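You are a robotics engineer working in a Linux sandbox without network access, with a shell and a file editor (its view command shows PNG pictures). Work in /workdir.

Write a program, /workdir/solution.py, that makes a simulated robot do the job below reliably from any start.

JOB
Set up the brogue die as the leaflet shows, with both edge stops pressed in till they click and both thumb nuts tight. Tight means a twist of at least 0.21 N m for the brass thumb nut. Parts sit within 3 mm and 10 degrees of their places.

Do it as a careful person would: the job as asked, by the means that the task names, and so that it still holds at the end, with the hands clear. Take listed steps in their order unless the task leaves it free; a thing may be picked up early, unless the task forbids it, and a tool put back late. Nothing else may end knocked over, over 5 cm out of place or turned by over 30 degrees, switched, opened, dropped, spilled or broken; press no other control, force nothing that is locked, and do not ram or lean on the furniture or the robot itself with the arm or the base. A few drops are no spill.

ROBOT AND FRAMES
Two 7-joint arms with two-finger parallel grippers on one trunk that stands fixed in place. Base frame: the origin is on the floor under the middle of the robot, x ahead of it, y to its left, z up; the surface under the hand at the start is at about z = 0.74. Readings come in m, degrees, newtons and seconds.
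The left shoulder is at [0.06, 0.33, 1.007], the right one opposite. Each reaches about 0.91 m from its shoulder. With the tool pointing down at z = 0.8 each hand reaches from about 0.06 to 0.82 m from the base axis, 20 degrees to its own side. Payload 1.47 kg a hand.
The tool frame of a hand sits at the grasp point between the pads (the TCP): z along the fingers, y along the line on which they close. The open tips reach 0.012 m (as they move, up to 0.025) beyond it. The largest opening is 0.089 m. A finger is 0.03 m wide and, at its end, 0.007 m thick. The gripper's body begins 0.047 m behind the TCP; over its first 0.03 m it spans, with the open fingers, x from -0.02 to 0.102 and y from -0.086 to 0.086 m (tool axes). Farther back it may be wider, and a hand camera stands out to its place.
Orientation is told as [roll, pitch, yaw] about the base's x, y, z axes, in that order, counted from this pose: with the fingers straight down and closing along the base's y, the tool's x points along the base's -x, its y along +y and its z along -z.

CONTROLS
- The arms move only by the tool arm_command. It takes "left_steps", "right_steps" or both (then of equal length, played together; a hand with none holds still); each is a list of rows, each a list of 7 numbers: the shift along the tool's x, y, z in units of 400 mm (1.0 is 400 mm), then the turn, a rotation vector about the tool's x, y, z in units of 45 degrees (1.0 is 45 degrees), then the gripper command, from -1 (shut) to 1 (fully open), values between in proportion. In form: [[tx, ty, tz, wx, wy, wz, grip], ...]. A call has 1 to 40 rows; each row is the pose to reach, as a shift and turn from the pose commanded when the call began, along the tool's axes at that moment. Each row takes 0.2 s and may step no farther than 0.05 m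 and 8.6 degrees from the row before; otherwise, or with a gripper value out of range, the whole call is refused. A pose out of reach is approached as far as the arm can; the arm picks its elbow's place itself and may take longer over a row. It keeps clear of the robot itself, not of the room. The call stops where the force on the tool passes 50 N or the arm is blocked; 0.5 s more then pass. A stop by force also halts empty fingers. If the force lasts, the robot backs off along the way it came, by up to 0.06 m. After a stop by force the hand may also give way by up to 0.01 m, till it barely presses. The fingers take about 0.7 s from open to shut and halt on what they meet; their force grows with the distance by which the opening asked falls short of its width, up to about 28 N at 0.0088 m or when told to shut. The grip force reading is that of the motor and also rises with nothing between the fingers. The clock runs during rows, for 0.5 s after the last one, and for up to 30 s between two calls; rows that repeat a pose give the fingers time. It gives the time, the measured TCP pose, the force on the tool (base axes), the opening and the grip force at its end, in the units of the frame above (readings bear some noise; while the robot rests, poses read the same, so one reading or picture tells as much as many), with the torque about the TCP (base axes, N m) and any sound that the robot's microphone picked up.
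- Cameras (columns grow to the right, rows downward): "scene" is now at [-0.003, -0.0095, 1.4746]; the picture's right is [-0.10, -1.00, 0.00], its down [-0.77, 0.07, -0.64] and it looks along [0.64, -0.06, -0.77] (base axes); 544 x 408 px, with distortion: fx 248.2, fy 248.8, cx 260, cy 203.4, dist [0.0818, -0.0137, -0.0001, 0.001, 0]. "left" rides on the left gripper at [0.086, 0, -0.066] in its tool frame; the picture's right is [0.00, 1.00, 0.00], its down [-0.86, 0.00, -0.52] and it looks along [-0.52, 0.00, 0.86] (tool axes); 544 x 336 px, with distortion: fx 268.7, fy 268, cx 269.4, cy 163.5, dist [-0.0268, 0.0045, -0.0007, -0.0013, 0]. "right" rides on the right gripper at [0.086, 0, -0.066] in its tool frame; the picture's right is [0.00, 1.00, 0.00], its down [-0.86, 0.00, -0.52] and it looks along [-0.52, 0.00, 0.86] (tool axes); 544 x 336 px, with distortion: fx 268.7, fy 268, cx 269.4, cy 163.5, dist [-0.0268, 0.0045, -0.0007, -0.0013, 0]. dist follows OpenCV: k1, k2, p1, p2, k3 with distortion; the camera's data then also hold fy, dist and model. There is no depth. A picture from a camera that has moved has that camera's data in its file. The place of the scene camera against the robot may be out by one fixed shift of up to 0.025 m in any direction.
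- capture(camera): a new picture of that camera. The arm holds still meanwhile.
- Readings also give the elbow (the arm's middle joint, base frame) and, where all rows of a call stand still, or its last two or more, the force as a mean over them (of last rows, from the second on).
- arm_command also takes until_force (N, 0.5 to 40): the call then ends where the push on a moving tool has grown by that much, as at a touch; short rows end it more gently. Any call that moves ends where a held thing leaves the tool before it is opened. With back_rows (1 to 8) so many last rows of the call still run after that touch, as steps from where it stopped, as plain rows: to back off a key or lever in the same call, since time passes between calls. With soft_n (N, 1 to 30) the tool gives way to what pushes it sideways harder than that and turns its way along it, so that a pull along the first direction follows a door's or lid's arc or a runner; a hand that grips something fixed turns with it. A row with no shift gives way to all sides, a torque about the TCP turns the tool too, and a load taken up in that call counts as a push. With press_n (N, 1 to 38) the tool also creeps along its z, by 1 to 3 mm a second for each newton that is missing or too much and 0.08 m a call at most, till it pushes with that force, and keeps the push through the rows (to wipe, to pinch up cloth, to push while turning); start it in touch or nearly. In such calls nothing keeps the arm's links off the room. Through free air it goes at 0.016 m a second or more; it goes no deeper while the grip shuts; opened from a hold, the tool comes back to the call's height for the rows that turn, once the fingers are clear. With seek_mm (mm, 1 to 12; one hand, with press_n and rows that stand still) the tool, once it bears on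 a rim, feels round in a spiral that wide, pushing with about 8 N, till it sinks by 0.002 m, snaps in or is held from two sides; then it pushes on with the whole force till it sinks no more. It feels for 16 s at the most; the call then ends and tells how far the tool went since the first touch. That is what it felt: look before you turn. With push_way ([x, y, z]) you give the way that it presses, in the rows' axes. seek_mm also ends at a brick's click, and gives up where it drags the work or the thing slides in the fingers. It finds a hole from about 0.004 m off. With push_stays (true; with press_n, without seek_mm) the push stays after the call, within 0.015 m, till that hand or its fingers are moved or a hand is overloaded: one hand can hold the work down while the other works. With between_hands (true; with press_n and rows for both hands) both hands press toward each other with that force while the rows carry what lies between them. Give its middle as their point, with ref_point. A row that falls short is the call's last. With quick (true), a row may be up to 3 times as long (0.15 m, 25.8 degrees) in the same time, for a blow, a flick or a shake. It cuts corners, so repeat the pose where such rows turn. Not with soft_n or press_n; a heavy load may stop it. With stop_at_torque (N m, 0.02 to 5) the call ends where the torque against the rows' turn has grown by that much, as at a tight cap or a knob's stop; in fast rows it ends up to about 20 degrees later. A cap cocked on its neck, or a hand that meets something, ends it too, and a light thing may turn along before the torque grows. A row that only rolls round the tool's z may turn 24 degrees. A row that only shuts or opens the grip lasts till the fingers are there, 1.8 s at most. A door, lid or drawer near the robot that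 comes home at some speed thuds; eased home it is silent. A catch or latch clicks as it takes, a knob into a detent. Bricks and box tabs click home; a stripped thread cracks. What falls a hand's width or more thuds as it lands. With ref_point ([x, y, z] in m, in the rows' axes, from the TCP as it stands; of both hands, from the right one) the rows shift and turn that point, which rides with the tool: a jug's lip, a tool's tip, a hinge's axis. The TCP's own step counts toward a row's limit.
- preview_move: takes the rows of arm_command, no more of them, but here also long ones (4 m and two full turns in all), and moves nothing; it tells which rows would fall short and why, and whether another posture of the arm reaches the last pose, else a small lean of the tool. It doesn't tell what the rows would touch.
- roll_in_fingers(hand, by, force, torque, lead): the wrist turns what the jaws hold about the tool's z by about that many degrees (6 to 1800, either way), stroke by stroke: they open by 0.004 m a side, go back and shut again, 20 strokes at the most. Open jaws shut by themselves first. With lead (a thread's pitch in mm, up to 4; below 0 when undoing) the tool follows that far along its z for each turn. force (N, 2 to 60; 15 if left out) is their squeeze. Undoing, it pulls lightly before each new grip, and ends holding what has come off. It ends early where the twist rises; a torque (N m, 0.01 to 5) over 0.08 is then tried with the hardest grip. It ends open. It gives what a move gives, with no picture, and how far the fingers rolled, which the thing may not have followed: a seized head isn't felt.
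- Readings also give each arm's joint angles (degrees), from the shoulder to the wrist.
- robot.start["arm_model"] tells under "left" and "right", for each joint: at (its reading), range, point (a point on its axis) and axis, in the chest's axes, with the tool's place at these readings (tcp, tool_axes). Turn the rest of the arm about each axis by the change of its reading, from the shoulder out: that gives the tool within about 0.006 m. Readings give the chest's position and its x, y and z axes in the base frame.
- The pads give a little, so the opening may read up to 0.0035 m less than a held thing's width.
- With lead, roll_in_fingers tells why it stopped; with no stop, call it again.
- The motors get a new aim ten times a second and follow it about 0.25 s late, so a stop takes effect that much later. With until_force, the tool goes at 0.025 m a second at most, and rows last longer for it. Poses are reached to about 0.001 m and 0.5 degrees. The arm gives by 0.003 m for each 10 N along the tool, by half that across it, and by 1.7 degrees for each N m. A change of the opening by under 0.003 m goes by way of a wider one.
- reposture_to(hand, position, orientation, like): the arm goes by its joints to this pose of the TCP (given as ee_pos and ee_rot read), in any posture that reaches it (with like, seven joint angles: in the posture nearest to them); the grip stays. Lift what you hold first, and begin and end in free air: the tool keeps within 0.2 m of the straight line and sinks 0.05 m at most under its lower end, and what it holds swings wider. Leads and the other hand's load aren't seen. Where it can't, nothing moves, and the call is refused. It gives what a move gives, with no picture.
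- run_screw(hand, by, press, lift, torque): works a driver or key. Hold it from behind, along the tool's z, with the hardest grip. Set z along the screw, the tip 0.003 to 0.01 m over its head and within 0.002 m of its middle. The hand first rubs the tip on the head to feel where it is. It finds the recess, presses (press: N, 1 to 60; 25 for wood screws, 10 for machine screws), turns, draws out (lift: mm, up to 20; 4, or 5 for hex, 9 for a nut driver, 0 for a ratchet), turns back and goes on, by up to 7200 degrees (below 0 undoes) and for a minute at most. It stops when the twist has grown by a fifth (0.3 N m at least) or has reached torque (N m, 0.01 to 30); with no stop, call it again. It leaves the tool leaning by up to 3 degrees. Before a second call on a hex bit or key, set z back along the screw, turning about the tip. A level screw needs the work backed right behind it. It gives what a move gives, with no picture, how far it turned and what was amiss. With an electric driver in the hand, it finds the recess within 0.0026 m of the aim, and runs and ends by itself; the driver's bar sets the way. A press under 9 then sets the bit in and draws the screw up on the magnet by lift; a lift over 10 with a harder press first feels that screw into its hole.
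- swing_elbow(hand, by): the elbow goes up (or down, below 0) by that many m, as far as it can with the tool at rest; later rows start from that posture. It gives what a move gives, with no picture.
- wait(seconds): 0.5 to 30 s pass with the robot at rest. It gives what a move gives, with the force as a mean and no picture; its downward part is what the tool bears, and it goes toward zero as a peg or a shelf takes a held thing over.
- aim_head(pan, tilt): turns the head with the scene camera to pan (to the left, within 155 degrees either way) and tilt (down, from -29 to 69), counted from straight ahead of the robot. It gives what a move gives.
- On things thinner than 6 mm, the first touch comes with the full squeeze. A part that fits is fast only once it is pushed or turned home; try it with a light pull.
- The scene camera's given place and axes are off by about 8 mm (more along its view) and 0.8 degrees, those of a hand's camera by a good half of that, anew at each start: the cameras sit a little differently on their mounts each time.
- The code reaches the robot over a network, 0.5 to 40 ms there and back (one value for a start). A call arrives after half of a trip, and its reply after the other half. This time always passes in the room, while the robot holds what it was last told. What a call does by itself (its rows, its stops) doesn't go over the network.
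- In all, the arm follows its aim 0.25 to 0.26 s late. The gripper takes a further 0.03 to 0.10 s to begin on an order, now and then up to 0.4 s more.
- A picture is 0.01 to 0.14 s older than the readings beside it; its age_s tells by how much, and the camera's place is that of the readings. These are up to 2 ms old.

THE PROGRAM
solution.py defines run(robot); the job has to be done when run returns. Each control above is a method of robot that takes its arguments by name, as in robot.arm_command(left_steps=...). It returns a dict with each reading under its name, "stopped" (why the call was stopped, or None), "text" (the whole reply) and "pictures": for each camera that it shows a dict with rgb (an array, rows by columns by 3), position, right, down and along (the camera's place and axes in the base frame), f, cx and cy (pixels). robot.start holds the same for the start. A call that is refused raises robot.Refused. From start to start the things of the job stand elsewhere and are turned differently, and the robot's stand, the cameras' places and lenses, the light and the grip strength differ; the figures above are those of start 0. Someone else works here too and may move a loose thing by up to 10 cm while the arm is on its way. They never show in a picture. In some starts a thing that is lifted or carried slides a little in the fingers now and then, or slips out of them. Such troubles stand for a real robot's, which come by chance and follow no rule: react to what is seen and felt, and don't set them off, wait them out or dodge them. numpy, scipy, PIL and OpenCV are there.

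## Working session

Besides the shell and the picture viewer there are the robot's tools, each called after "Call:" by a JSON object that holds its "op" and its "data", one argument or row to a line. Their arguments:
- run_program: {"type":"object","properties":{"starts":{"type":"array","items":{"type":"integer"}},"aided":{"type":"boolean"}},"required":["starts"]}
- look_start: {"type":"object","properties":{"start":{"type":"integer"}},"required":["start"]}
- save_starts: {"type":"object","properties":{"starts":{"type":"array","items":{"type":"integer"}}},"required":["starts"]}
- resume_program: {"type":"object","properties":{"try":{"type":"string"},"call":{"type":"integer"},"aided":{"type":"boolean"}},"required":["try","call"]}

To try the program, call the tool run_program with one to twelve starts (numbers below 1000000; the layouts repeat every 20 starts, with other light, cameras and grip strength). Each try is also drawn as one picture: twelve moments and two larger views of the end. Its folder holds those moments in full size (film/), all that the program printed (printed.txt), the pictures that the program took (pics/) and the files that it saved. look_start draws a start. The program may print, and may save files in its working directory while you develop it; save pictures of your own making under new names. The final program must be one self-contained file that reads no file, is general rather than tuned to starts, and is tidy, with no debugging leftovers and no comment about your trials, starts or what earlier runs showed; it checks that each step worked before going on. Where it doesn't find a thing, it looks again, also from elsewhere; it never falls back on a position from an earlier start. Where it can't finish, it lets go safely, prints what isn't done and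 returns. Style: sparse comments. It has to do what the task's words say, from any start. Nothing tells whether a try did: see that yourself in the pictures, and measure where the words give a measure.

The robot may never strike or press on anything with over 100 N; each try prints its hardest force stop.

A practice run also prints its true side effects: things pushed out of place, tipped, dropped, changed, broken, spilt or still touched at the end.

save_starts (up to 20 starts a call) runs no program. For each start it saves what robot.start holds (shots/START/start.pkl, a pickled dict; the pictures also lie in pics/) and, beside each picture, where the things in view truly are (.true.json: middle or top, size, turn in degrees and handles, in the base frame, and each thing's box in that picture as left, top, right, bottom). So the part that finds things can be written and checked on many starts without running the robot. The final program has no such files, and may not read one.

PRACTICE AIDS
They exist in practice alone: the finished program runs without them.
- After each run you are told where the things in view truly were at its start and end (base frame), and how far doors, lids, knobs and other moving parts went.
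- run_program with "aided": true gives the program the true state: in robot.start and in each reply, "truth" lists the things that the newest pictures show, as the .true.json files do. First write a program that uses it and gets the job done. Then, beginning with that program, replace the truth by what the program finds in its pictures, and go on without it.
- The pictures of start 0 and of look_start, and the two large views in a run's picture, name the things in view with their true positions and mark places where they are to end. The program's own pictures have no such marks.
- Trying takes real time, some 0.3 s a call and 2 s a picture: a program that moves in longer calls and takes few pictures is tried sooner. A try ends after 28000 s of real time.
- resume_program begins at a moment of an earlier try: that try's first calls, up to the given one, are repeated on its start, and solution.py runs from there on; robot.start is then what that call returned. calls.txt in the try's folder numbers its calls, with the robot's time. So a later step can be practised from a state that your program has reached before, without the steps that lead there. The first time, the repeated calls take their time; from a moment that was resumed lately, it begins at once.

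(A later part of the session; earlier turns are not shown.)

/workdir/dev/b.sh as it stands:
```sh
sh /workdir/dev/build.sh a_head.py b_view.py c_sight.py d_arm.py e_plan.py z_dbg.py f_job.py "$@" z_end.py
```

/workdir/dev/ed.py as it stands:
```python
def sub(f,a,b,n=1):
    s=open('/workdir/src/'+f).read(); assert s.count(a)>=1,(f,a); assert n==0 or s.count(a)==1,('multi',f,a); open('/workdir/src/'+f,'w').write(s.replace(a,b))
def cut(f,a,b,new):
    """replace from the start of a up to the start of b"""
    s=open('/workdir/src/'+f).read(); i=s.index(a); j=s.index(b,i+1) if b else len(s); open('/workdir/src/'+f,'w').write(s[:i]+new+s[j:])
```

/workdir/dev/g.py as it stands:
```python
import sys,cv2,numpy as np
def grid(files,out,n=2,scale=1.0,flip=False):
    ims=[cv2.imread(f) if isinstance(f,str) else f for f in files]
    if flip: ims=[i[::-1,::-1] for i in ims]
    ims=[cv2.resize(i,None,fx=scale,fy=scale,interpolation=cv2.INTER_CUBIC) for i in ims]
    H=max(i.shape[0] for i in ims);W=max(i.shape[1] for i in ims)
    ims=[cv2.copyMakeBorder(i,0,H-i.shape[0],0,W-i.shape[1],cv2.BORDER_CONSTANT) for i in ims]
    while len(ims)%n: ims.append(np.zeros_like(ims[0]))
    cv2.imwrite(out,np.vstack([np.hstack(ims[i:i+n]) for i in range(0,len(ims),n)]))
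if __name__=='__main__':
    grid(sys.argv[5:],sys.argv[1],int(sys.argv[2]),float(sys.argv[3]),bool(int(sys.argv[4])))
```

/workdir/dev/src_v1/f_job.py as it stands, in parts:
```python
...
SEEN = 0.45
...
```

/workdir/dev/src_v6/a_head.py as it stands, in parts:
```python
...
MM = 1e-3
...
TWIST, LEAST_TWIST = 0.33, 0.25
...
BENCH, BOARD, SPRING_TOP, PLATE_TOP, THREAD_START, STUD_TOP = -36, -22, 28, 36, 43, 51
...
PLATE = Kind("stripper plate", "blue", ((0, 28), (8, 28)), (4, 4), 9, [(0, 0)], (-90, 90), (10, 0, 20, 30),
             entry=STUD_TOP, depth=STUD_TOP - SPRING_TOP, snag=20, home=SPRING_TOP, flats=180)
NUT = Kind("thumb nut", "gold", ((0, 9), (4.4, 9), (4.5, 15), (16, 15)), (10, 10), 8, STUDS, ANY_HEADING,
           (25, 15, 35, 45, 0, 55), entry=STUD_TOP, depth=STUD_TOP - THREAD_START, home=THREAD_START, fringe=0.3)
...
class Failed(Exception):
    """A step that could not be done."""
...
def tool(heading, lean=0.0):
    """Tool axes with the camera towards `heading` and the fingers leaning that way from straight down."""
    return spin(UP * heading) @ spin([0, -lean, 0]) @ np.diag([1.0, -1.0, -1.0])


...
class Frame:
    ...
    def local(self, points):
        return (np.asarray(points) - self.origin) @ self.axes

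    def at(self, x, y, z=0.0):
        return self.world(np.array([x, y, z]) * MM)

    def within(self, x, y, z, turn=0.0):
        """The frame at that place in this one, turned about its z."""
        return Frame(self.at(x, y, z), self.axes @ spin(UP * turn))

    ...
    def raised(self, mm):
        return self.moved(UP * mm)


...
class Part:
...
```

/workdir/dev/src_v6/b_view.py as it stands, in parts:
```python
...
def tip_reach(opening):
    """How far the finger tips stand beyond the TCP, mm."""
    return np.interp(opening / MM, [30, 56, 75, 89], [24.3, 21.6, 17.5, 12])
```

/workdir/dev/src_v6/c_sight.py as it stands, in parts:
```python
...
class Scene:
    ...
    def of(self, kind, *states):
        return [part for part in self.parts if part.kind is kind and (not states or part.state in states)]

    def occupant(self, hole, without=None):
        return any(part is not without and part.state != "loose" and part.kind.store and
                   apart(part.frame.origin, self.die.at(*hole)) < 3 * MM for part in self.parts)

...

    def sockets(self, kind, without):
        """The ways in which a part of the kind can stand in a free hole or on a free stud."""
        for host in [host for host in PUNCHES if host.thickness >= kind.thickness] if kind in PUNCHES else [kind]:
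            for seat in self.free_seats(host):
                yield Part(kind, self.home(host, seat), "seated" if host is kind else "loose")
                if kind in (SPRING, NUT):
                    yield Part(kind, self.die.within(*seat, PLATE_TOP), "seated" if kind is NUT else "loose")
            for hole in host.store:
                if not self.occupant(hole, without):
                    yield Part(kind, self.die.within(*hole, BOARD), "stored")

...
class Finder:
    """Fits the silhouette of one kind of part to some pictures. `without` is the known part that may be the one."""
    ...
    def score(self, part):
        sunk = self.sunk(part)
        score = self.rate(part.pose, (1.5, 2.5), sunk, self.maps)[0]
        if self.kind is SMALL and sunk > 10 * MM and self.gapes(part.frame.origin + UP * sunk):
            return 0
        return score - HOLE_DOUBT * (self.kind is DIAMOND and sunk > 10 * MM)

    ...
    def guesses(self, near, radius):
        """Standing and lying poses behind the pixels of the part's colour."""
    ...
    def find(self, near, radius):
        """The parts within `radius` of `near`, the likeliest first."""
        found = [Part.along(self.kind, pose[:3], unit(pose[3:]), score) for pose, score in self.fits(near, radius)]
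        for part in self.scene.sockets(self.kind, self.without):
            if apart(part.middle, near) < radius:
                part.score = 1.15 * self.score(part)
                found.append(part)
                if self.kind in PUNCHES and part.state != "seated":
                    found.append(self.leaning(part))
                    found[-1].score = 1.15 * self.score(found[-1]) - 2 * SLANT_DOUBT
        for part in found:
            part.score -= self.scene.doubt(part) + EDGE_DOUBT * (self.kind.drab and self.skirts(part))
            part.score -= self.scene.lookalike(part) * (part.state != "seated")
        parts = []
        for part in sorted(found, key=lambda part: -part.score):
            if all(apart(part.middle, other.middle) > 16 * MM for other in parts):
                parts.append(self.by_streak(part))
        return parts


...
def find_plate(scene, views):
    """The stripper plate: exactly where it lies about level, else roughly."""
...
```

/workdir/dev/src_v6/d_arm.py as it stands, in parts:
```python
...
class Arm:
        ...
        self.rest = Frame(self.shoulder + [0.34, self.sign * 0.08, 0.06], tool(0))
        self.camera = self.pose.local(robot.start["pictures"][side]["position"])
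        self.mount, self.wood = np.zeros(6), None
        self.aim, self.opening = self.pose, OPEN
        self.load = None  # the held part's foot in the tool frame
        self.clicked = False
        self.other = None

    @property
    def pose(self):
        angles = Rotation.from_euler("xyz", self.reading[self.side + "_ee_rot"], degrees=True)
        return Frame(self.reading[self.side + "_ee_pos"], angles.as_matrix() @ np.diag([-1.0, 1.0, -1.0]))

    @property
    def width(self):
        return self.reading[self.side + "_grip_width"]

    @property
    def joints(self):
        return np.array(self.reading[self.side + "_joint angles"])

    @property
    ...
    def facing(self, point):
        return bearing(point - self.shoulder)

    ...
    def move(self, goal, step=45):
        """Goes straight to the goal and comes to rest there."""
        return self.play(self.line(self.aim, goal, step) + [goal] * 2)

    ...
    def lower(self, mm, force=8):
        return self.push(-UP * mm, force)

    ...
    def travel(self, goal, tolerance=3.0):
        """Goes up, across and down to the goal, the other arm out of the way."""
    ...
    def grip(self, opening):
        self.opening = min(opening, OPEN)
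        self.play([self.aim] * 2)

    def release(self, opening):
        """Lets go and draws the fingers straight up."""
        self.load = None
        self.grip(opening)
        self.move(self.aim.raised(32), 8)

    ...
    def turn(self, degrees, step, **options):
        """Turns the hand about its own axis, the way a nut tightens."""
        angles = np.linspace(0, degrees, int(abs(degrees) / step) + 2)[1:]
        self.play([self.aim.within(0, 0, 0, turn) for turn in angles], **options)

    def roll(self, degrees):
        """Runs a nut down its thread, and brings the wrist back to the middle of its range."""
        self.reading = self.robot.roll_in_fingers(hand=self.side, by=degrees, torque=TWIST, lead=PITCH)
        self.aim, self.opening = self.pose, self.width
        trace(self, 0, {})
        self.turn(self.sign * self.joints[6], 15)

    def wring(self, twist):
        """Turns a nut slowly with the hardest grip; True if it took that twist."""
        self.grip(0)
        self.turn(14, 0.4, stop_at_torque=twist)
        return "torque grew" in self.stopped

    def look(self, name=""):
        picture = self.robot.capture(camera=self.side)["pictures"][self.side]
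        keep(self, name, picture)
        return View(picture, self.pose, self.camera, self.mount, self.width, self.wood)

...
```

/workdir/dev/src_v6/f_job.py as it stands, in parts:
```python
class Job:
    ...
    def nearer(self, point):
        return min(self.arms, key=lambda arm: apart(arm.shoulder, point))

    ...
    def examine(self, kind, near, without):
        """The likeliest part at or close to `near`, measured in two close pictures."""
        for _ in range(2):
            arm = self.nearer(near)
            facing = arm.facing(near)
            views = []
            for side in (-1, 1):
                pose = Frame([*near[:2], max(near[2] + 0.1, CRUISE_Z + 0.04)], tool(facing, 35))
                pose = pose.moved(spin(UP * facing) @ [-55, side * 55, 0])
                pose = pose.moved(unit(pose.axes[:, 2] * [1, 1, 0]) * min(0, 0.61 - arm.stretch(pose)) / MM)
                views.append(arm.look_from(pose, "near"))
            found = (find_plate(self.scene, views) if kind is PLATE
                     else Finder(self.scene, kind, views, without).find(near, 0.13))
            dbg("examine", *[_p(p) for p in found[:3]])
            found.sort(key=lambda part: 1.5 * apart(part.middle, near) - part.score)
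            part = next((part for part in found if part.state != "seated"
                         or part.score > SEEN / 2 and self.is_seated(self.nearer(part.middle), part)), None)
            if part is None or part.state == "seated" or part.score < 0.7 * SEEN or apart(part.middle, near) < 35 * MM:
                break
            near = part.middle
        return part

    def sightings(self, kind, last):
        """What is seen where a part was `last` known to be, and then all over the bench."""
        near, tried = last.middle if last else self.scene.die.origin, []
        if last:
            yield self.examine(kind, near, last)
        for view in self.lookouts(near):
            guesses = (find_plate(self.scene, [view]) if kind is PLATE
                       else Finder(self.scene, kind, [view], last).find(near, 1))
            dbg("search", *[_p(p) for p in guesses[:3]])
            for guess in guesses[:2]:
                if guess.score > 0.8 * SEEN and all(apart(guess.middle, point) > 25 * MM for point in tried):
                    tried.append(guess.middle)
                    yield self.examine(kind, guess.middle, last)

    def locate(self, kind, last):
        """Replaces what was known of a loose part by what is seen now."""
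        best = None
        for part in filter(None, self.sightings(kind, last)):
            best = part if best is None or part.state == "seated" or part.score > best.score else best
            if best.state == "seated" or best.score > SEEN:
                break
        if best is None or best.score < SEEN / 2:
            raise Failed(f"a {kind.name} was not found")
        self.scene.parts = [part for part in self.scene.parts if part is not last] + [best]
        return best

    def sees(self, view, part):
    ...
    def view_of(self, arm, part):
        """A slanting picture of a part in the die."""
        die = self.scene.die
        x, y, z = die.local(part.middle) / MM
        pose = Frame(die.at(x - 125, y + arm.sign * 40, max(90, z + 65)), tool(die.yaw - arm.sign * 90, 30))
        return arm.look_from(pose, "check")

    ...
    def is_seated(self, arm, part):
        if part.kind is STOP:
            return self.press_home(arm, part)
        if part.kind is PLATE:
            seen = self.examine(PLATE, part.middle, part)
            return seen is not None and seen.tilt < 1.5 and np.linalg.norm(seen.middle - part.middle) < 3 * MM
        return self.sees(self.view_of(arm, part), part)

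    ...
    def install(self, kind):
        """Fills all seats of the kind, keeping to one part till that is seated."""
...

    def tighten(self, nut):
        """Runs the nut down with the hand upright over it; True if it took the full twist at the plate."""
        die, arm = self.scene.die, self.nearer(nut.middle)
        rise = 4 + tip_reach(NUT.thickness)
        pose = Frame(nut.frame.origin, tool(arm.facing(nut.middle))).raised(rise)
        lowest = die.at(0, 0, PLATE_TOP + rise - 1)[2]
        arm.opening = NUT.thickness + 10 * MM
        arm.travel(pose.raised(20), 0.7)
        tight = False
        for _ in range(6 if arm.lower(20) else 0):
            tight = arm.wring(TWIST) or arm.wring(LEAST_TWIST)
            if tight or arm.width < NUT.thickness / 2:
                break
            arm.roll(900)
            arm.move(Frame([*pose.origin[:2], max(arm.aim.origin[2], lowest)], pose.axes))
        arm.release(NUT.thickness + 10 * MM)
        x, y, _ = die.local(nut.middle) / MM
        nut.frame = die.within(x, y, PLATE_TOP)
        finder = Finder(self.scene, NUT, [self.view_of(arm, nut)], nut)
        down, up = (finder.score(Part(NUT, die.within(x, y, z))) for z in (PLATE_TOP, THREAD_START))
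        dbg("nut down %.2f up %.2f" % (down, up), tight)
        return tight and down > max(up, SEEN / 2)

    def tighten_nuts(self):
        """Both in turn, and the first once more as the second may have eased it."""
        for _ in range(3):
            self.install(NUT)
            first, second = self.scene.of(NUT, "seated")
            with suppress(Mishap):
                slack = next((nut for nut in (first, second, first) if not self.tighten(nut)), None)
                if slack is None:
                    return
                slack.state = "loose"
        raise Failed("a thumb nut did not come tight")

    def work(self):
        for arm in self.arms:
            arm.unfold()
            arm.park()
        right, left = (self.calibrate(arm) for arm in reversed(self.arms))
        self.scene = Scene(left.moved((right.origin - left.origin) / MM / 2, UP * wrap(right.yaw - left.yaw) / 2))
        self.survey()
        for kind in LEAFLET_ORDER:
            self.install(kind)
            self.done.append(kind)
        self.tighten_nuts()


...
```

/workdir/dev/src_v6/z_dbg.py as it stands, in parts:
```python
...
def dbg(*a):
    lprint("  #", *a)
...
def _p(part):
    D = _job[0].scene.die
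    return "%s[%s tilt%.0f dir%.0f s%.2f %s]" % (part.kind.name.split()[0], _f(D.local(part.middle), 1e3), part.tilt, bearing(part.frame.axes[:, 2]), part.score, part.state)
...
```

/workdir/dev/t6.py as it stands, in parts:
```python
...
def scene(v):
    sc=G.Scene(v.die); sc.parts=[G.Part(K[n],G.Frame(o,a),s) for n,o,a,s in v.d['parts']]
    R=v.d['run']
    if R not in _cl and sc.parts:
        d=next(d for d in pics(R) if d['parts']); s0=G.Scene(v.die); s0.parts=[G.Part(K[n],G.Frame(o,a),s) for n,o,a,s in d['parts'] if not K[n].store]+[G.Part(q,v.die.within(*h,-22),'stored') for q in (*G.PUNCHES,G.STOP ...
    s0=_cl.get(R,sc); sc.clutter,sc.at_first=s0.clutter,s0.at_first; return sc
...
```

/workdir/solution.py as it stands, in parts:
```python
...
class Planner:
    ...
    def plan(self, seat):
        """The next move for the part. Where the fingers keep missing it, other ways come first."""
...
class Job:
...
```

```bash
cd /workdir/dev; cat s.py u.py | head -90; ls ../runs/027_start113/pics | tail -70 | tr '\n' ' '; ls ../runs/028_start113 | tail -5; cat ../runs/027_start113/pics/495_left.json
```

```text
import sys,glob,re,pickle,numpy as np,cv2
sys.path.insert(0,'/workdir/dev')
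from u import V,shows,grid
def lib(*files):
    import types
    m=types.ModuleType('lib'); sys.modules['lib']=m
    m.__dict__.update({'dbg':lambda *a:None,'keep':lambda *a:None,'trace':lambda *a:None,'_p':lambda *a:''})
    exec(compile(''.join(open('/workdir/src/'+f).read() for f in files),'lib','exec'),m.__dict__); return m
def pics(run,name='*'):
    for f in sorted(glob.glob(f'/workdir/runs/{run}/v*_{name}.pkl')):
        d=pickle.load(open(f,'rb')); d['picture']['rgb']=cv2.imdecode(d['picture']['rgb'],1); d['name']=f.split('/')[-1][:-4]; d['run']=f.split('/')[-2]; yield d
def runs(p): return sorted([f.split('/')[-1] for f in glob.glob(f'/workdir/runs/{p}_start*')],key=lambda s:int(s.split('start')[1]))
_wood={}
def view(G,d):
    v=G.View(d['picture'],G.Frame(*d['pose']),d['camera'],d['mount'],d['width'],d['wood']); v.d=d
    v.die=d['die'] and G.Frame(*d['die'])
    if v.wood is None and v.die:
        k=d['run'],d['side']
        if k not in _wood:
            _wood[k]=G.wood_colour([G.View(e['picture'],G.Frame(*e['pose']),e['camera'],d['mount'],e['width'],None) for e in pics(d['run'],'cal') if e['side']==d['side']],v.die)
        v.wood=_wood[k]
    return v
def views(G,run,name='*'):
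    return [view(G,d) for d in pics(run,name)]
def one(G,run,n):
    d=V(run,n); d['run']=run; return view(G,d)
def crop(G,v,part,size=60,k=4,sunk=0,extra=None):
    x,y=v.pixels(part.middle); out=[]
    m=G.likeness(v,part.kind.colour if part.kind is not G.PLATE else 'red')
    for im in (v.rgb[...,::-1].copy(),cv2.cvtColor((m*255*(1 if extra is None else .4+.6*extra)).astype(np.uint8),cv2.COLOR_GRAY2BGR)):
        c=cv2.resize(cv2.getRectSubPix(im,(size,size),(float(x),float(y))),None,fx=k,fy=k,interpolation=cv2.INTER_CUBIC)
        P=G.outline(part.kind,part.middle[None],part.frame.axes[:,2][None],v.position,sunk)[0][0]
        for p in (v.pixels(P)-[x,y])*k+size*k/2-.5: cv2.circle(c,tuple(int(round(t)) for t in p),1,(0,255,0),-1)
        out.append(c)
    return out
import pickle,numpy as np,cv2,sys
sys.path.insert(0,'/workdir/dev')
from g import grid
from base import rot
def load(f):
    r=pickle.load(open(f,'rb')); c=list(r['pictures'])[0]; p=r['pictures'][c]
    return r,c,p
def bgr(f): return np.ascontiguousarray(load(f)[2]['rgb'][...,::-1])
from scipy.spatial.transform import Rotation as Rot
from scipy.optimize import least_squares
class Cam:
    def __init__(s,p,corr=np.zeros(6)):
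        s.p=p; s.rgb=p['rgb']
        R=np.array([p['right'],p['down'],p['along']],float).T
        u,_,v=np.linalg.svd(R); s.R0=u@v; s.t0=np.array(p['position'],float)
        s.K=np.array([[p['f'],0,p['cx']],[0,p['fy'],p['cy']],[0,0,1.]]); s.d=np.array(p['dist'],float)
        s.set(corr)
    def set(s,c):
        s.R=s.R0@Rot.from_rotvec(c[3:6]).as_matrix(); s.t=s.t0+s.R0@c[:3]; return s
    def proj(s,P):
        P=np.asarray(P,float); q=(P-s.t)@s.R; x=q[...,0]/q[...,2]; y=q[...,1]/q[...,2]
        k1,k2,p1,p2,k3=s.d; r=x*x+y*y; f=1+r*(k1+r*(k2+r*k3))
        return np.stack([s.K[0,0]*(x*f+2*p1*x*y+p2*(r+2*x*x))+s.K[0,2], s.K[1,1]*(y*f+p1*(r+2*y*y)+2*p2*x*y)+s.K[1,2]],-1)
    def ray(s,uv):
        n=cv2.undistortPoints(np.asarray(uv,float).reshape(-1,1,2),s.K,s.d).reshape(-1,2)
        return np.c_[n,np.ones(len(n))]@s.R.T
    def hit(s,uv,z):
        d=s.ray(uv); return s.t+d*((z-s.t[2])/d[:,2:3])
    def ortho(s,x0,x1,y0,y1,z,res=0.0005):
        X,Y=np.meshgrid(np.arange(x1,x0,-res),np.arange(y1,y0,-res),indexing='ij')
        uv=s.proj(np.stack([X,Y,np.full_like(X,z)],-1)).astype(np.float32)
        return cv2.remap(s.rgb,uv[...,0],uv[...,1],cv2.INTER_CUBIC),X,Y
import glob
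def V(run,n):
    f=glob.glob(f'/workdir/runs/{run if '_' in run else run+'*'}/v{n:03d}_*.pkl')[0]; d=pickle.load(open(f,'rb')); d['picture']['rgb']=cv2.imdecode(d['picture']['rgb'],1); d['name']=f.split('/')[-1][:-4]; return d
def show(run,ns,out='/workdir/dev/v.png',n=3,scale=1.0,crop=None,flip=False):
    ims=[]
    for k in ns:
        d=V(run,k); im=d['picture']['rgb'][...,::-1]
        if crop: im=im[crop[1]:crop[3],crop[0]:crop[2]]
        if flip: im=im[::-1,::-1]
        im=cv2.resize(im,None,fx=scale,fy=scale,interpolation=cv2.INTER_CUBIC); cv2.putText(im,d['name'],(3,14),0,.5,(0,255,255)); ims.append(im)
    grid(ims,out,n)

def shows(items,out='/workdir/dev/v.png',n=3,scale=1.0,crop=None):
    ims=[]
    for run,k in items:
        d=V(run,k); im=d['picture']['rgb'][...,::-1]
        if crop: im=im[crop[1]:crop[3],crop[0]:crop[2]]
        im=cv2.resize(im,None,fx=scale,fy=scale,interpolation=cv2.INTER_CUBIC); cv2.putText(im,run+' '+d['name'],(3,14),0,.5,(0,255,255)); ims.append(im)
    grid(ims,out,n)
351_right.json 351_right.png 365_right.json 365_right.png 370_right.json 370_right.png 372_right.json 372_right.png 376_right.json 376_right.png 389_right.json 389_right.png 391_right.json 391_right.png 393_right.json 393_right.png 397_right.json 397_right.png 408_right.json 408_right.png 410_right.json 410_right.png 412_right.json 412_right.png 414_right.json 414_right.png 417_right.json 417_right.png 430_right.json 430_right.png 432_right.json 432_right.png 434_right.json 434_right.png 437_right.json 437_right.png 453_right.json 453_right.png 496_right.json 496_right.png 553_left.json 553_left.png 555_left.json 555_left.png 558_left.json 558_left.png 561_left.json 561_left.png 564_right.json 564_right.png 572_left.json 572_left.png 574_left.json 574_left.png 576_left.json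 576_left.png 581_left.json 581_left.png 583_left.json 583_left.png 585_left.json 585_left.png 589_right.json 589_right.png 592_right.json 592_right.png 594_right.json 594_right.png 597_right.json 597_right.png v059_hover.pkl
v060_check.pkl
v061_check.pkl
v062_check.pkl
v063_check.pklcat: ../runs/027_start113/pics/495_left.json: No such file or directory
```

```bash
cd /workdir/dev; cat ../runs/027_start113/pics/555_left.json; sed -n 1,60p ../src/b_view.py; python - <<'E'
import cv2
from g import grid
ims=[cv2.imread(f'/workdir/runs/027_start113/pics/{n}_left.png') for n in (553,555,558,561)]
grid(ims,'/workdir/dev/v.png',2)
E
```

```text
{"position": [0.5906, -0.0044, 1.0245], "right": [-0.4582, -0.8889, -0.0], "down": [-0.8868, 0.4571, -0.0689], "along": [0.0612, -0.0316, -0.9977], "f": 268.7, "cx": 269.4, "cy": 163.5, "fy": 268.0, "dist": [-0.0268, 0.0045, -0.0007, -0.0013, 0], "model": "radial", "age_s": 0.044}class View:
    """A hand camera's picture; `mount` is the camera's shift (mm) and turn (degrees) from its `place` on the hand."""

    def __init__(self, picture, hand, place, mount, opening, wood):
        self.rgb, self.hand, self.opening, self.wood = np.asarray(picture["rgb"]), hand, opening, wood
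        u, _, v = np.linalg.svd(np.array([picture[k] for k in ("right", "down", "along")], float).T)
        self.given = hand.world(place), u @ v
        self.matrix = np.array([[picture["f"], 0, picture["cx"]],
                                [0, picture.get("fy", picture["f"]), picture["cy"]], [0, 0, 1.0]])
        self.dist = np.array(picture.get("dist", np.zeros(5)), float)
        self.remount(mount)

    def remount(self, mount):
        position, axes = self.given
        self.position = position + axes @ mount[:3] * MM
        self.axes = axes @ spin(mount[3:])
        return self

    def pixels(self, points):
        q = (np.asarray(points, float) - self.position) @ self.axes
        depth = np.maximum(q[..., 2], 1e-3)
        x, y = np.clip(q[..., 0] / depth, -1.7, 1.7), np.clip(q[..., 1] / depth, -1.3, 1.3)
        k1, k2, p1, p2, k3 = self.dist
        r = x * x + y * y
        gain = 1 + r * (k1 + r * (k2 + r * k3))
        x, y = x * gain + 2 * p1 * x * y + p2 * (r + 2 * x * x), y * gain + p1 * (r + 2 * y * y) + 2 * p2 * x * y
        return np.stack([x, y], -1) * np.diag(self.matrix)[:2] + self.matrix[:2, 2]

    def rays(self, pixels):
        flat = cv2.undistortPoints(np.asarray(pixels, float).reshape(-1, 1, 2), self.matrix, self.dist)[:, 0]
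        return np.c_[flat, np.ones(len(flat))] @ self.axes.T

    def on_level(self, pixels, z):
        rays = self.rays(pixels)
        return self.position + rays * (z - self.position[2]) / np.minimum(rays[:, 2:], -1e-3)

    def sees(self, points, margin=3):
        pixels = self.pixels(points)
        return np.all((pixels > margin) & (pixels < np.array(self.rgb.shape[1::-1]) - 1 - margin), -1)

    def sample(self, points, image=None):
        """Colours (or values of `image`) at a two-dimensional array of points."""
        image = self.rgb.astype(np.float32) if image is None else image
        return cv2.remap(image, self.pixels(points).astype(np.float32), None, cv2.INTER_CUBIC)


def is_blue(rgb):
    rgb = np.asarray(rgb, float)
    return (rgb[..., 2] > 1.5 * rgb[..., 0] + 8) & (rgb[..., 2] > 1.2 * rgb[..., 1])


def find_pattern(view, pattern, z, blue):
    """Rough frame of the hole pattern in a level face near height z that is blue, or is not."""
    grey = view.rgb.max(2).astype(np.float32)
    middle = view.on_level(view.matrix[:2, 2], z)[0]
    steps = np.arange(-400, 400) * MM
    grid = middle + np.stack(np.meshgrid(steps, steps, [0.0], indexing="ij"), -1)[:, :, 0]
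    top = cv2.GaussianBlur(view.sample(grid, grey), (0, 0), 0.8)
    face = cv2.morphologyEx(top, cv2.MORPH_CLOSE, cv2.getStructuringElement(cv2.MORPH_ELLIPSE, (19, 19)))
    dark = (top < 0.72 * face) & (face > 30) & view.sees(grid)
```

View /workdir/dev/v.png

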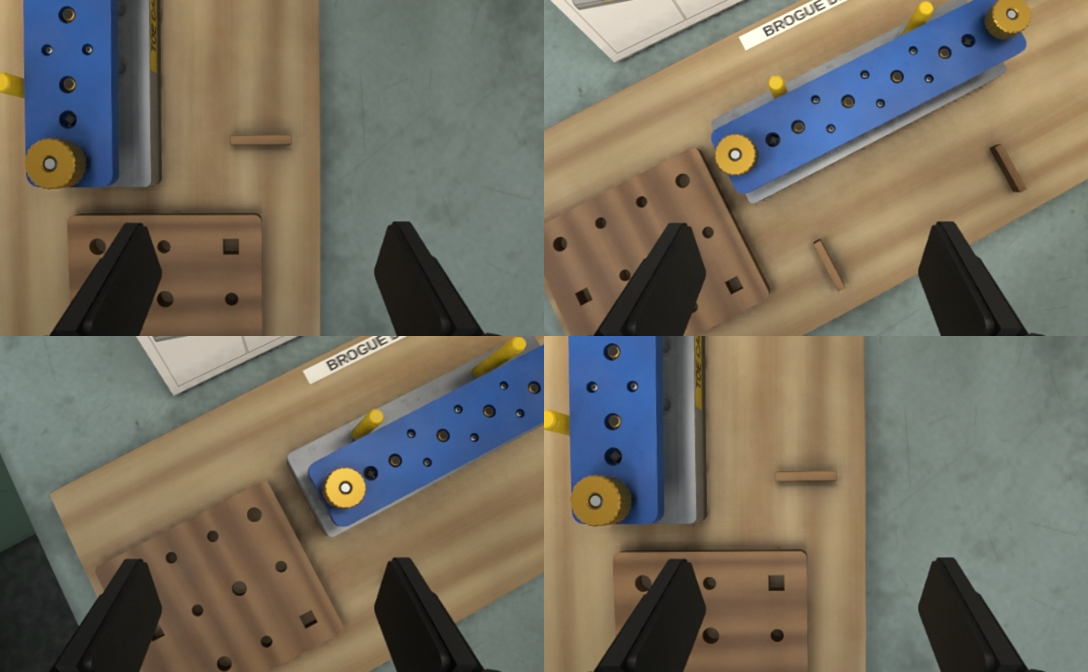

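```bash
cd /workdir/dev; grep -n "occupant\|sockets\|without" ../src/e_plan.py ../src/f_job.py ../src/x_*.py | head -30; grep -h -A1 "check$" ../runs/02[1258]_*/log.txt | grep "# sees" | awk '{split($3,a,"["); print a[1], $NF}' | sort -k1,1 -k2,2n | awk '{if(c[$1]++<8) printf "%s:%s ", $1,$2} END{for(k in c) print "\n"k, c[k]}'
```

```text
../src/e_plan.py:168:        holes = [hole for hole in kind.store if not self.scene.occupant(hole, self.part)]
../src/f_job.py:62:    def examine(self, kind, near, without):
../src/f_job.py:74:                     else Finder(self.scene, kind, views, without).find(near, 0.13))
diamond:0.35 diamond:0.36 diamond:0.38 diamond:0.39 diamond:0.40 diamond:0.42 diamond:0.42 diamond:0.42 large:0.68 large:0.71 large:0.72 large:0.72 large:0.73 large:0.73 large:0.73 large:0.73 small:0.00 small:0.00 small:0.00 small:0.00 small:0.00 small:0.00 small:0.41 small:0.42 spring:0.62 spring:0.67 spring:0.68 spring:0.68 spring:0.69 spring:0.70 spring:0.71 spring:0.71 thumb:0.63 thumb:0.63 thumb:0.64 thumb:0.64 thumb:0.65 thumb:0.66 thumb:0.66 thumb:0.66 
small 163

diamond 46

large 93

thumb 46

spring 46
```

```bash
cd /workdir/dev; for f in ../runs/02[1258]_*/log.txt; do grep -v "^    [0-9]" $f | grep -B6 -A6 "# sees small.* 0.00$" | cut -c1-200 | sed "s|^|$(basename $(dirname $f)) |"; done | head -90
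```

```text
022_start73     pic 046 scan
022_start73   # search small[-113.8,-126.6,1.3 tilt90 dir-3 s0.51 loose] small[-0.0,-66.0,10.0 tilt0 dir0 s0.50 loose] small[-112.8,123.2,1.3 tilt90 dir2 s0.49 loose]
022_start73     pic 047 near
022_start73     pic 048 near
022_start73   # examine small[-13.0,-0.0,10.0 tilt0 dir0 s0.55 seated] small[-0.0,-22.0,10.0 tilt0 dir0 s0.35 loose] small[-0.0,-88.0,10.0 tilt0 dir0 s0.33 loose]
022_start73     pic 049 check
022_start73   # sees small[-13.0,-0.0,10.0 tilt0 dir0 s0.55 seated] 0.00
022_start73     pic 050 scan
022_start73   # search small[-125.5,-126.6,1.3 tilt90 dir-177 s0.51 loose] small[-127.8,122.8,1.3 tilt90 dir179 s0.47 loose] small[-143.1,-120.4,21.5 tilt0 dir0 s0.30 loose]
022_start73     pic 051 scan
022_start73   # search small[182.9,-220.2,-31.8 tilt90 dir176 s0.42 loose] small[-178.8,-128.5,-31.8 tilt90 dir-87 s0.33 loose] small[11.9,-68.1,24.5 tilt0 dir0 s0.25 loose]
022_start73     pic 052 near
022_start73     pic 053 near
022_start73 --
022_start73     pic 107 scan
022_start73   # search small[-13.0,44.0,10.0 tilt0 dir0 s0.77 seated] small[165.5,18.4,-31.8 tilt90 dir-87 s0.63 loose] small[165.4,66.5,-31.8 tilt90 dir87 s0.63 loose]
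022_start73     pic 108 near
022_start73     pic 109 near
022_start73   # examine small[-13.0,-0.0,10.0 tilt0 dir0 s0.54 seated] small[0.0,88.0,10.0 tilt0 dir0 s0.51 loose] small[0.0,22.0,10.0 tilt0 dir0 s0.42 loose]
022_start73     pic 110 check
022_start73   # sees small[-13.0,-0.0,10.0 tilt0 dir0 s0.54 seated] 0.00
022_start73     pic 111 near
022_start73     pic 112 near
022_start73   # examine small[-13.0,44.0,10.0 tilt0 dir0 s0.52 seated] small[0.0,66.0,10.0 tilt0 dir0 s0.34 loose] small[-90.8,109.4,-3.0 tilt90 dir-86 s0.28 loose]
022_start73     pic 113 check
022_start73   # sees small[-13.0,44.0,10.0 tilt0 dir0 s0.52 seated] 0.00
022_start73     pic 114 near
022_start73     pic 115 near
022_start73   # examine small[134.1,109.3,-11.5 tilt0 dir0 s0.19 loose] small[132.2,128.9,-22.0 tilt90 dir-89 s0.12 loose] small[132.6,-88.3,-22.0 tilt90 dir-88 s0.09 loose]
022_start73     pic 116 scan
022_start73   # search small[165.9,-89.5,-31.8 tilt90 dir86 s0.65 loose] small[166.1,-60.2,-31.8 tilt90 dir-84 s0.62 loose] small[165.3,-32.7,-31.8 tilt90 dir87 s0.60 loose]
022_start73     pic 117 near
022_start73 --
022_start73     pic 246 near
022_start73   # examine small[185.8,241.2,-31.8 tilt90 dir-176 s0.28 loose] small[133.5,126.8,-11.5 tilt0 dir0 s0.19 loose] small[132.6,95.8,1.0 tilt0 dir0 s0.18 loose]
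022_start73     pic 247 near
022_start73     pic 248 near
022_start73   # examine small[-13.0,-0.0,10.0 tilt0 dir0 s0.56 seated] small[-89.4,24.2,-3.0 tilt90 dir88 s0.37 loose] small[-0.0,-22.0,10.0 tilt0 dir0 s0.35 loose]
022_start73     pic 249 check
022_start73   # sees small[-13.0,-0.0,10.0 tilt0 dir0 s0.56 seated] 0.00
022_start73     pic 250 scan
022_start73   # search small[-99.1,-111.7,1.3 tilt90 dir89 s0.29 loose] small[-140.7,-124.3,1.3 tilt90 dir-38 s0.20 loose] small[-108.4,-401.5,18.0 tilt0 dir0 s0.16 loose]
022_start73     pic 251 scan
022_start73   # search small[0.0,66.0,10.0 tilt0 dir0 s0.42 loose] small[160.1,140.8,-31.8 tilt90 dir-93 s0.42 loose] small[0.0,22.0,10.0 tilt0 dir0 s0.41 loose]
022_start73     pic 252 near
022_start73     pic 253 near
022_start73 --
022_start73     pic 357 scan
022_start73   # search small[-13.0,44.0,10.0 tilt0 dir0 s0.83 seated] small[159.2,184.6,-31.8 tilt90 dir94 s0.58 loose] small[158.9,207.9,-31.8 tilt90 dir95 s0.47 loose]
022_start73     pic 358 near
022_start73     pic 359 near
022_start73   # examine small[-13.0,-0.0,10.0 tilt0 dir0 s0.52 seated] small[0.0,22.0,10.0 tilt0 dir0 s0.38 loose] small[-0.0,-22.0,10.0 tilt0 dir0 s0.25 loose]
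022_start73     pic 360 check
022_start73   # sees small[-13.0,-0.0,10.0 tilt0 dir0 s0.52 seated] 0.00
022_start73     pic 361 near
022_start73     pic 362 near
022_start73   # examine small[186.2,241.1,-31.8 tilt90 dir-176 s0.27 loose] small[155.2,201.5,-31.8 tilt90 dir-86 s0.21 loose] small[168.2,239.0,-31.8 tilt90 dir-169 s0.17 loose]
022_start73     pic 363 scan
022_start73   # search small[-125.5,124.3,1.3 tilt90 dir7 s0.47 loose] small[-126.7,-125.3,1.3 tilt90 dir-5 s0.40 loose] small[-146.0,-118.0,21.5 tilt0 dir0 s0.29 loose]
022_start73     pic 364 scan
022_start73   # search small[-0.0,-66.0,10.0 tilt0 dir0 s0.51 loose] small[158.5,187.7,-31.8 tilt90 dir94 s0.47 loose] small[-0.0,-88.0,10.0 tilt0 dir0 s0.45 loose]
022_start73     pic 365 near
022_start73     pic 366 near
022_start73   # examine small[-13.0,-0.0,10.0 tilt0 dir0 s0.56 seated] small[-89.2,26.2,-3.0 tilt90 dir-88 s0.34 loose] small[-0.0,-88.0,10.0 tilt0 dir0 s0.32 loose]
022_start73     pic 367 check
022_start73   # sees small[-13.0,-0.0,10.0 tilt0 dir0 s0.56 seated] 0.00
022_start73     pic 368 scan
022_start73   # search small[-99.1,-110.9,1.3 tilt90 dir89 s0.30 loose] small[-172.2,-259.2,1.0 tilt0 dir0 s0.25 loose] small[-140.8,-123.9,1.3 tilt90 dir-39 s0.19 loose]
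022_start73     pic 369 scan
022_start73   # search small[162.2,-158.5,-31.8 tilt90 dir-86 s0.47 loose] small[190.3,-186.6,-31.8 tilt90 dir177 s0.39 loose] small[12.0,-67.7,24.5 tilt0 dir0 s0.27 loose]
022_start73     pic 370 near
022_start73     pic 371 near
```

```bash
cd /workdir/dev; python - <<'E'
from ed import *
sub('f_job.py','def examine(self, kind, near, without):','def examine(self, kind, near):')
sub('f_job.py','''            found = (find_plate(self.scene, views) if kind is PLATE
                     else Finder(self.scene, kind, views, without).find(near, 0.13))''','''            found = find_plate(self.scene, views) if kind is PLATE else Finder(self.scene, kind, views).find(near, 0.13)''')
sub('f_job.py','yield self.examine(kind, near, last)','yield self.examine(kind, near)')
sub('f_job.py','''            guesses = (find_plate(self.scene, [view]) if kind is PLATE
                       else Finder(self.scene, kind, [view], last).find(near, 1))
            dbg("search", *[_p(p) for p in guesses[:3]])
            for guess in guesses[:2]:''','''            found = find_plate(self.scene, [view]) if kind is PLATE else Finder(self.scene, kind, [view]).find(near, 1)
            dbg("search", *[_p(p) for p in found[:3]])
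            for guess in found[:2]:''')
sub('f_job.py','yield self.examine(kind, guess.middle, last)','yield self.examine(kind, guess.middle)')
sub('f_job.py','''        best = None
        for part in filter(None, self.sightings(kind, last)):''','''        self.scene.parts = [part for part in self.scene.parts if part is not last]
        best = None
        for part in filter(None, self.sightings(kind, last)):''')
sub('f_job.py','''        self.scene.parts = [part for part in self.scene.parts if part is not last] + [best]
''','''        self.scene.parts.append(best)
''')
sub('f_job.py','self.examine(PLATE, part.middle, part)','self.examine(PLATE, part.middle)')
sub('c_sight.py','def sockets(self, kind, without):','def sockets(self, kind):')
sub('c_sight.py','if not self.occupant(hole, without):','if not self.occupant(hole):')
sub('c_sight.py','self.scene.sockets(self.kind, self.without)','self.scene.sockets(self.kind)')

cut('d_arm.py','    def wring(self','    def look(self','''    def wring(self, twist):
        """Turns a nut slowly with the hardest grip, far enough to catch on a flute; True if it took that twist."""
        for _ in range(2):
            self.grip(0)
            self.turn(15.5, 0.4, stop_at_torque=max(0.05, twist - self.twist))
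            if "torque grew" in self.stopped or self.twist > twist:
                return True
        return False

''')
sub('d_arm.py','''    @property
    def joints(self):''','''    @property
    def twist(self):
        return self.reading[self.side + "_ft_torque"][2]

    @property
    def joints(self):''')
cut('f_job.py','    def tighten(self, nut):','    def work(self):','''    def tighten(self, nut):
        """Runs the nut down with the hand upright over it; True if it took the full twist at the plate."""
        die, arm = self.scene.die, self.nearer(nut.middle)
        rise = 4 + tip_reach(NUT.thickness)
        pose = Frame(nut.frame.origin, tool(arm.facing(nut.middle) + 30)).raised(rise)
        lowest = die.at(0, 0, PLATE_TOP + rise - 1)[2]
        arm.opening = NUT.thickness + 10 * MM
        arm.travel(pose.raised(20), 0.7)
        tight = False
        for attempt in range(8 if arm.lower(20) else 0):
            if attempt:
                arm.roll(900)
                arm.move(Frame([*pose.origin[:2], max(arm.aim.origin[2], lowest)], pose.axes))
            tight = arm.wring(TWIST) or arm.wring(LEAST_TWIST)
            if tight or arm.width < NUT.thickness / 2:
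                break
        arm.release(NUT.thickness + 10 * MM)
        x, y, _ = die.local(nut.middle) / MM
        nut.frame = die.within(x, y, PLATE_TOP)
        finder = Finder(self.scene, NUT, [self.view_of(arm, nut)], nut)
        down, up = (finder.score(Part(NUT, die.within(x, y, z))) for z in (PLATE_TOP, THREAD_START))
        dbg("nut down %.2f up %.2f" % (down, up), tight)
        if max(down, up) < SEEN / 2:
            nut.state = "loose"
        return tight and down > max(up, SEEN / 2)

    def tighten_nuts(self):
        """Both in turn, and the first once more as the second may have eased it."""
        for _ in range(3):
            self.install(NUT)
            first, second = self.scene.of(NUT, "seated")
            with suppress(Mishap):
                tight = {nut: nut.state == "seated" and self.tighten(nut) for nut in (first, second, first)}
                if all(tight.values()):
                    return
        raise Failed("a thumb nut did not come tight")

''')
E
cat ../src/x_drop.py ../src/x_press.py; sh b.sh
```

```text
_put = Job.put
_state = {}
def _careless_put(self, plan):
    kind, arm = plan.part.kind, plan.arm
    rng = _state.setdefault("rng", np.random.default_rng(int(self.scene.die.origin[0] * 1e7)))
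    turn = _state.setdefault(kind.name, int(rng.integers(len(kind.seats) * (2 if kind in (LARGE, PLATE) else 1))))
    if plan.purpose != "seat" or len(self.scene.of(kind, "seated")) != turn:
        return _put(self, plan)
    _state[kind.name] = -1
    t = rng.uniform(0.15, 0.85)
    point = plan.spun.origin * (1 - t) + plan.target.origin * t + np.r_[rng.normal(size=2) * 0.015, 0]
    top = -self.scene.obstacles(plan.part).widened(25).gaps(point * [1, 1, 0] + UP * self.scene.die.origin[2])
    axes = plan.target.axes @ plan.hold.axes
    if kind is not PLATE:
        axes = spin(UP * rng.uniform(-30, 30)) @ axes @ spin([0, rng.choice([-25, 20]), 0])
    foot = np.r_[point[:2], self.scene.die.origin[2] + (top + 12) * MM]
    arm.travel(Frame(foot - axes @ arm.load, axes))
    dbg("LET GO", kind.name, np.round(self.scene.die.local(foot) / MM))
    load, arm.load = arm.load, None
    arm.grip(plan.width + 25 * MM)
    arm.move(arm.aim.raised(30))
    arm.grip(0)
    arm.load = load
    raise Mishap("let go for practice")
Job.put = _careless_put


_put = Job.put
def _shallow_put(self, plan):
    arm, part = plan.arm, plan.part
    if part.kind is not STOP or plan.purpose != "seat":
        return _put(self, plan)
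    if self.scene.of(STOP, "seated"):
        _put(self, plan)
        arm.clicked = False
        return
    axes = plan.target.axes @ plan.hold.axes
    entry = Frame(plan.target.origin - axes @ arm.load, axes)
    arm.travel(entry.raised(25), 1.0)
    arm.clicked = False
    arm.lower(22)
    arm.settle(entry.raised(3), 0.4)
    arm.lower(9, 3)
    dbg("shallow, clicked", arm.clicked)
    arm.clicked = False
    part.frame = plan.target
    arm.release(plan.width + release_gap(part.kind))
Job.put = _shallow_put
LEAFLET_ORDER = (LARGE, STOP)
Job.tighten_nuts = lambda self: None
```

```bash
cd /workdir/dev; cat > ../src/x_doubt.py <<'E'


_carry = Job.carry
_state = {}
def _doubting_carry(self, plan, seat=None):
    _carry(self, plan, seat)
    kind = plan.part.kind
    rng = _state.setdefault("rng", np.random.default_rng(int(self.scene.die.origin[0] * 1e7)))
    turn = _state.setdefault(kind.name, 1 + int(rng.integers(len(kind.seats))))
    if plan.part.state == "seated" and len(self.scene.of(kind, "seated")) == turn:
        _state[kind.name] = -1
        plan.part.state = "loose"
        dbg("DOUBT", kind.name)
Job.carry = _doubting_carry
E
sh b.sh x_doubt.py; python -c "import ast;ast.parse(open('/workdir/solution.py').read())"
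```

```text
(no output)
```

Call:
{"op": "run_program", "data": {
  "starts": [114,115,116,117],
  "aided": true
}}

```text
start 114: the program ran to its end; ended at 1544 s after 599 calls; force stops 0; side effects: none; picture: runs/029_start114/film.png
truly, at the start (base frame, m): large punch middle [0.54, 0.244, 0.778], turned -90.0 degrees; large punch middle [0.595, 0.2, 0.778], turned -90.0 degrees; large punch middle [0.65, 0.288, 0.778], turned -90.0 degrees; large punch middle [0.65, 0.156, 0.778], turned -90.0 degrees; small punch middle [0.54, 0.288, 0.778], turned -90.0 degrees; small punch middle [0.54, 0.2, 0.778], turned -90.0 degrees; small punch middle [0.595, 0.244, 0.778], turned -90.0 degrees; small punch middle [0.595, 0.156, 0.778], turned -90.0 degrees; small punch middle [0.65, 0.244, 0.778], turned -90.0 degrees; small punch middle [0.65, 0.2, 0.778], turned -90.0 degrees; diamond punch middle [0.54, 0.156, 0.778], turned -90.0 degrees; diamond punch middle [0.595, 0.288, 0.778], turned -90.0 degrees; blue stripper plate middle [0.515, -0.03, 0.768], turned -90.0 degrees; red rubber spring middle [0.748, -0.132, 0.768], turned -162.0 degrees; red rubber spring middle [0.452, -0.288, 0.754], turned -60.0 degrees; brass thumb nut middle [0.48, -0.342, 0.762], turned -76.0 degrees
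truly, at the end (base frame, m): large punch middle [0.635, 0.036, 0.786], turned -90.0 degrees; large punch middle [0.635, -0.008, 0.786], turned -79.0 degrees; small punch middle [0.647, -0.03, 0.786], turned -146.0 degrees; small punch middle [0.648, 0.014, 0.786], turned -135.0 degrees; small punch middle [0.622, 0.014, 0.786], turned -90.0 degrees; small punch middle [0.622, -0.03, 0.786], turned -81.0 degrees; diamond punch middle [0.635, 0.058, 0.786], turned -135.0 degrees; blue stripper plate middle [0.634, -0.03, 0.808], turned -90.0 degrees; brass thumb nut middle [0.634, -0.146, 0.82], turned 16.0 degrees; yellow edge stop middle [0.672, 0.036, 0.792], turned -90.0 degrees; brass thumb nut middle [0.635, 0.086, 0.82], turned 168.0 degrees; black heel top piece middle [0.508, -0.457, 0.759], turned 0.0 degrees; orange heel lift middle [0.503, -0.538, 0.758], turned 0.0 degrees; left-foot cork filler middle [0.614, -0.456, 0.757], turned 0.0 degrees; cream heel lift middle [0.583, -0.538, 0.758], turned 0.0 degrees; left-foot parts board middle [0.625, -0.556, 0.747], turned -90.0 degrees
diamond punch: the fingers did not shut on it; looking again
The die is set up: punches in, edge stops clicked, plate on its springs, thumb nuts tight.

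start 115: the program ran to its end; ended at 1572 s after 626 calls; force stops 0; side effects: none; picture: runs/029_start115/film.png
truly, at the start (base frame, m): large punch middle [0.59, 0.194, 0.778], turned -90.0 degrees; large punch middle [0.645, 0.15, 0.778], turned -90.0 degrees; large punch middle [0.7, 0.238, 0.778], turned -90.0 degrees; large punch middle [0.7, 0.106, 0.778], turned -90.0 degrees; small punch middle [0.59, 0.238, 0.778], turned -90.0 degrees; small punch middle [0.59, 0.15, 0.778], turned -90.0 degrees; small punch middle [0.645, 0.194, 0.778], turned -90.0 degrees; small punch middle [0.645, 0.106, 0.778], turned -90.0 degrees; small punch middle [0.7, 0.194, 0.778], turned -90.0 degrees; small punch middle [0.7, 0.15, 0.778], turned -90.0 degrees; diamond punch middle [0.59, 0.106, 0.778], turned -90.0 degrees; diamond punch middle [0.645, 0.238, 0.778], turned -90.0 degrees; blue stripper plate middle [0.565, -0.08, 0.768], turned -90.0 degrees; red rubber spring middle [0.551, -0.385, 0.768], turned -54.0 degrees; red rubber spring middle [0.696, -0.388, 0.768], turned -172.0 degrees; brass thumb nut middle [0.796, -0.079, 0.762], turned -177.0 degrees
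truly, at the end (base frame, m): large punch middle [0.685, -0.015, 0.786], turned -80.0 degrees; large punch middle [0.685, -0.058, 0.786], turned -122.0 degrees; small punch middle [0.698, -0.037, 0.786], turned -124.0 degrees; small punch middle [0.672, -0.037, 0.786], turned -91.0 degrees; small punch middle [0.672, -0.08, 0.786], turned -135.0 degrees; diamond punch middle [0.685, 0.007, 0.786], turned -135.0 degrees; blue stripper plate middle [0.685, -0.081, 0.808], turned -90.0 degrees; brass thumb nut middle [0.685, 0.036, 0.82], turned -173.0 degrees; yellow edge stop middle [0.722, -0.014, 0.792], turned -90.0 degrees; brass thumb nut middle [0.685, -0.196, 0.82], turned -61.0 degrees; black heel top piece middle [0.558, -0.507, 0.759], turned 0.0 degrees; orange heel lift middle [0.553, -0.588, 0.758], turned 0.0 degrees; left-foot cork filler middle [0.664, -0.506, 0.757], turned 0.0 degrees; cream heel lift middle [0.633, -0.588, 0.758], turned 0.0 degrees
diamond punch: it slipped out of the fingers; looking again
diamond punch: it slipped out of the fingers; looking again
The die is set up: punches in, edge stops clicked, plate on its springs, thumb nuts tight.

start 116: the program ran to its end; ended at 1480 s after 557 calls; force stops 0; side effects: none; picture: runs/029_start116/film.png
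truly, at the start (base frame, m): large punch middle [0.59, 0.294, 0.778], turned -90.0 degrees; large punch middle [0.645, 0.25, 0.778], turned -90.0 degrees; large punch middle [0.7, 0.338, 0.778], turned -90.0 degrees; large punch middle [0.7, 0.206, 0.778], turned -90.0 degrees; small punch middle [0.59, 0.338, 0.778], turned -90.0 degrees; small punch middle [0.59, 0.25, 0.778], turned -90.0 degrees; small punch middle [0.645, 0.294, 0.778], turned -90.0 degrees; small punch middle [0.645, 0.206, 0.778], turned -90.0 degrees; small punch middle [0.7, 0.294, 0.778], turned -90.0 degrees; small punch middle [0.7, 0.25, 0.778], turned -90.0 degrees; diamond punch middle [0.59, 0.206, 0.778], turned -90.0 degrees; diamond punch middle [0.645, 0.338, 0.778], turned -90.0 degrees; blue stripper plate middle [0.565, 0.02, 0.768], turned -90.0 degrees; red rubber spring middle [0.488, -0.246, 0.75], turned -91.0 degrees; red rubber spring middle [0.775, -0.167, 0.768], turned 78.0 degrees; brass thumb nut middle [0.786, -0.245, 0.762], turned -51.0 degrees
truly, at the end (base frame, m): large punch middle [0.685, 0.086, 0.786], turned -91.0 degrees; large punch middle [0.684, 0.041, 0.786], turned -79.0 degrees; small punch middle [0.698, 0.02, 0.786], turned -45.0 degrees; small punch middle [0.698, 0.064, 0.786], turned -90.0 degrees; small punch middle [0.672, 0.064, 0.786], turned -89.0 degrees; small punch middle [0.672, 0.02, 0.786], turned -90.0 degrees; diamond punch middle [0.685, 0.108, 0.786], turned -136.0 degrees; blue stripper plate middle [0.685, 0.019, 0.808], turned -90.0 degrees; brass thumb nut middle [0.684, -0.096, 0.82], turned -63.0 degrees; yellow edge stop middle [0.722, 0.085, 0.792], turned -105.0 degrees; brass thumb nut middle [0.685, 0.136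, 0.82], turned 44.0 degrees; black heel top piece middle [0.557, -0.407, 0.759], turned 0.0 degrees; orange heel lift middle [0.553, -0.488, 0.758], turned 0.0 degrees; cream heel lift middle [0.633, -0.488, 0.758], turned 0.0 degrees; left-foot cork filler middle [0.663, -0.407, 0.757], turned 0.0 degrees; left-foot parts board middle [0.675, -0.507, 0.747], turned -90.0 degrees
The die is set up: punches in, edge stops clicked, plate on its springs, thumb nuts tight.

start 117: the program ran to its end; ended at 1665 s after 610 calls; force stops 0; side effects: none; picture: runs/029_start117/film.png
truly, at the start (base frame, m): large punch middle [0.59, 0.244, 0.778], turned -90.0 degrees; large punch middle [0.645, 0.2, 0.778], turned -90.0 degrees; large punch middle [0.7, 0.288, 0.778], turned -90.0 degrees; large punch middle [0.7, 0.156, 0.778], turned -90.0 degrees; small punch middle [0.59, 0.288, 0.778], turned -90.0 degrees; small punch middle [0.59, 0.2, 0.778], turned -90.0 degrees; small punch middle [0.645, 0.244, 0.778], turned -90.0 degrees; small punch middle [0.645, 0.156, 0.778], turned -90.0 degrees; small punch middle [0.7, 0.244, 0.778], turned -90.0 degrees; small punch middle [0.7, 0.2, 0.778], turned -90.0 degrees; diamond punch middle [0.59, 0.156, 0.778], turned -90.0 degrees; diamond punch middle [0.645, 0.288, 0.778], turned -90.0 degrees; blue stripper plate middle [0.565, -0.03, 0.768], turned -90.0 degrees; red rubber spring middle [0.802, -0.277, 0.768], turned -63.0 degrees; red rubber spring middle [0.691, -0.37, 0.768], turned -125.0 degrees; brass thumb nut middle [0.79, -0.061, 0.762], turned -93.0 degrees
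truly, at the end (base frame, m): large punch middle [0.685, 0.035, 0.786], turned -79.0 degrees; large punch middle [0.685, -0.008, 0.786], turned -79.0 degrees; small punch middle [0.698, -0.03, 0.786], turned -135.0 degrees; small punch middle [0.698, 0.014, 0.786], turned -90.0 degrees; small punch middle [0.672, 0.014, 0.786], turned -79.0 degrees; small punch middle [0.672, -0.03, 0.786], turned -78.0 degrees; diamond punch middle [0.685, 0.058, 0.786], turned -135.0 degrees; blue stripper plate middle [0.685, -0.03, 0.808], turned -90.0 degrees; brass thumb nut middle [0.685, 0.086, 0.82], turned -102.0 degrees; yellow edge stop middle [0.722, 0.036, 0.792], turned -90.0 degrees; brass thumb nut middle [0.684, -0.146, 0.82], turned 145.0 degrees; black heel top piece middle [0.558, -0.457, 0.759], turned 0.0 degrees; orange heel lift middle [0.553, -0.538, 0.758], turned 0.0 degrees; left-foot cork filler middle [0.664, -0.456, 0.757], turned 0.0 degrees; cream heel lift middle [0.633, -0.538, 0.758], turned 0.0 degrees; left-foot parts board middle [0.675, -0.556, 0.747], turned -90.0 degrees
thumb nut: it is no longer where it was; looking again
The die is set up: punches in, edge stops clicked, plate on its springs, thumb nuts tight.
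```

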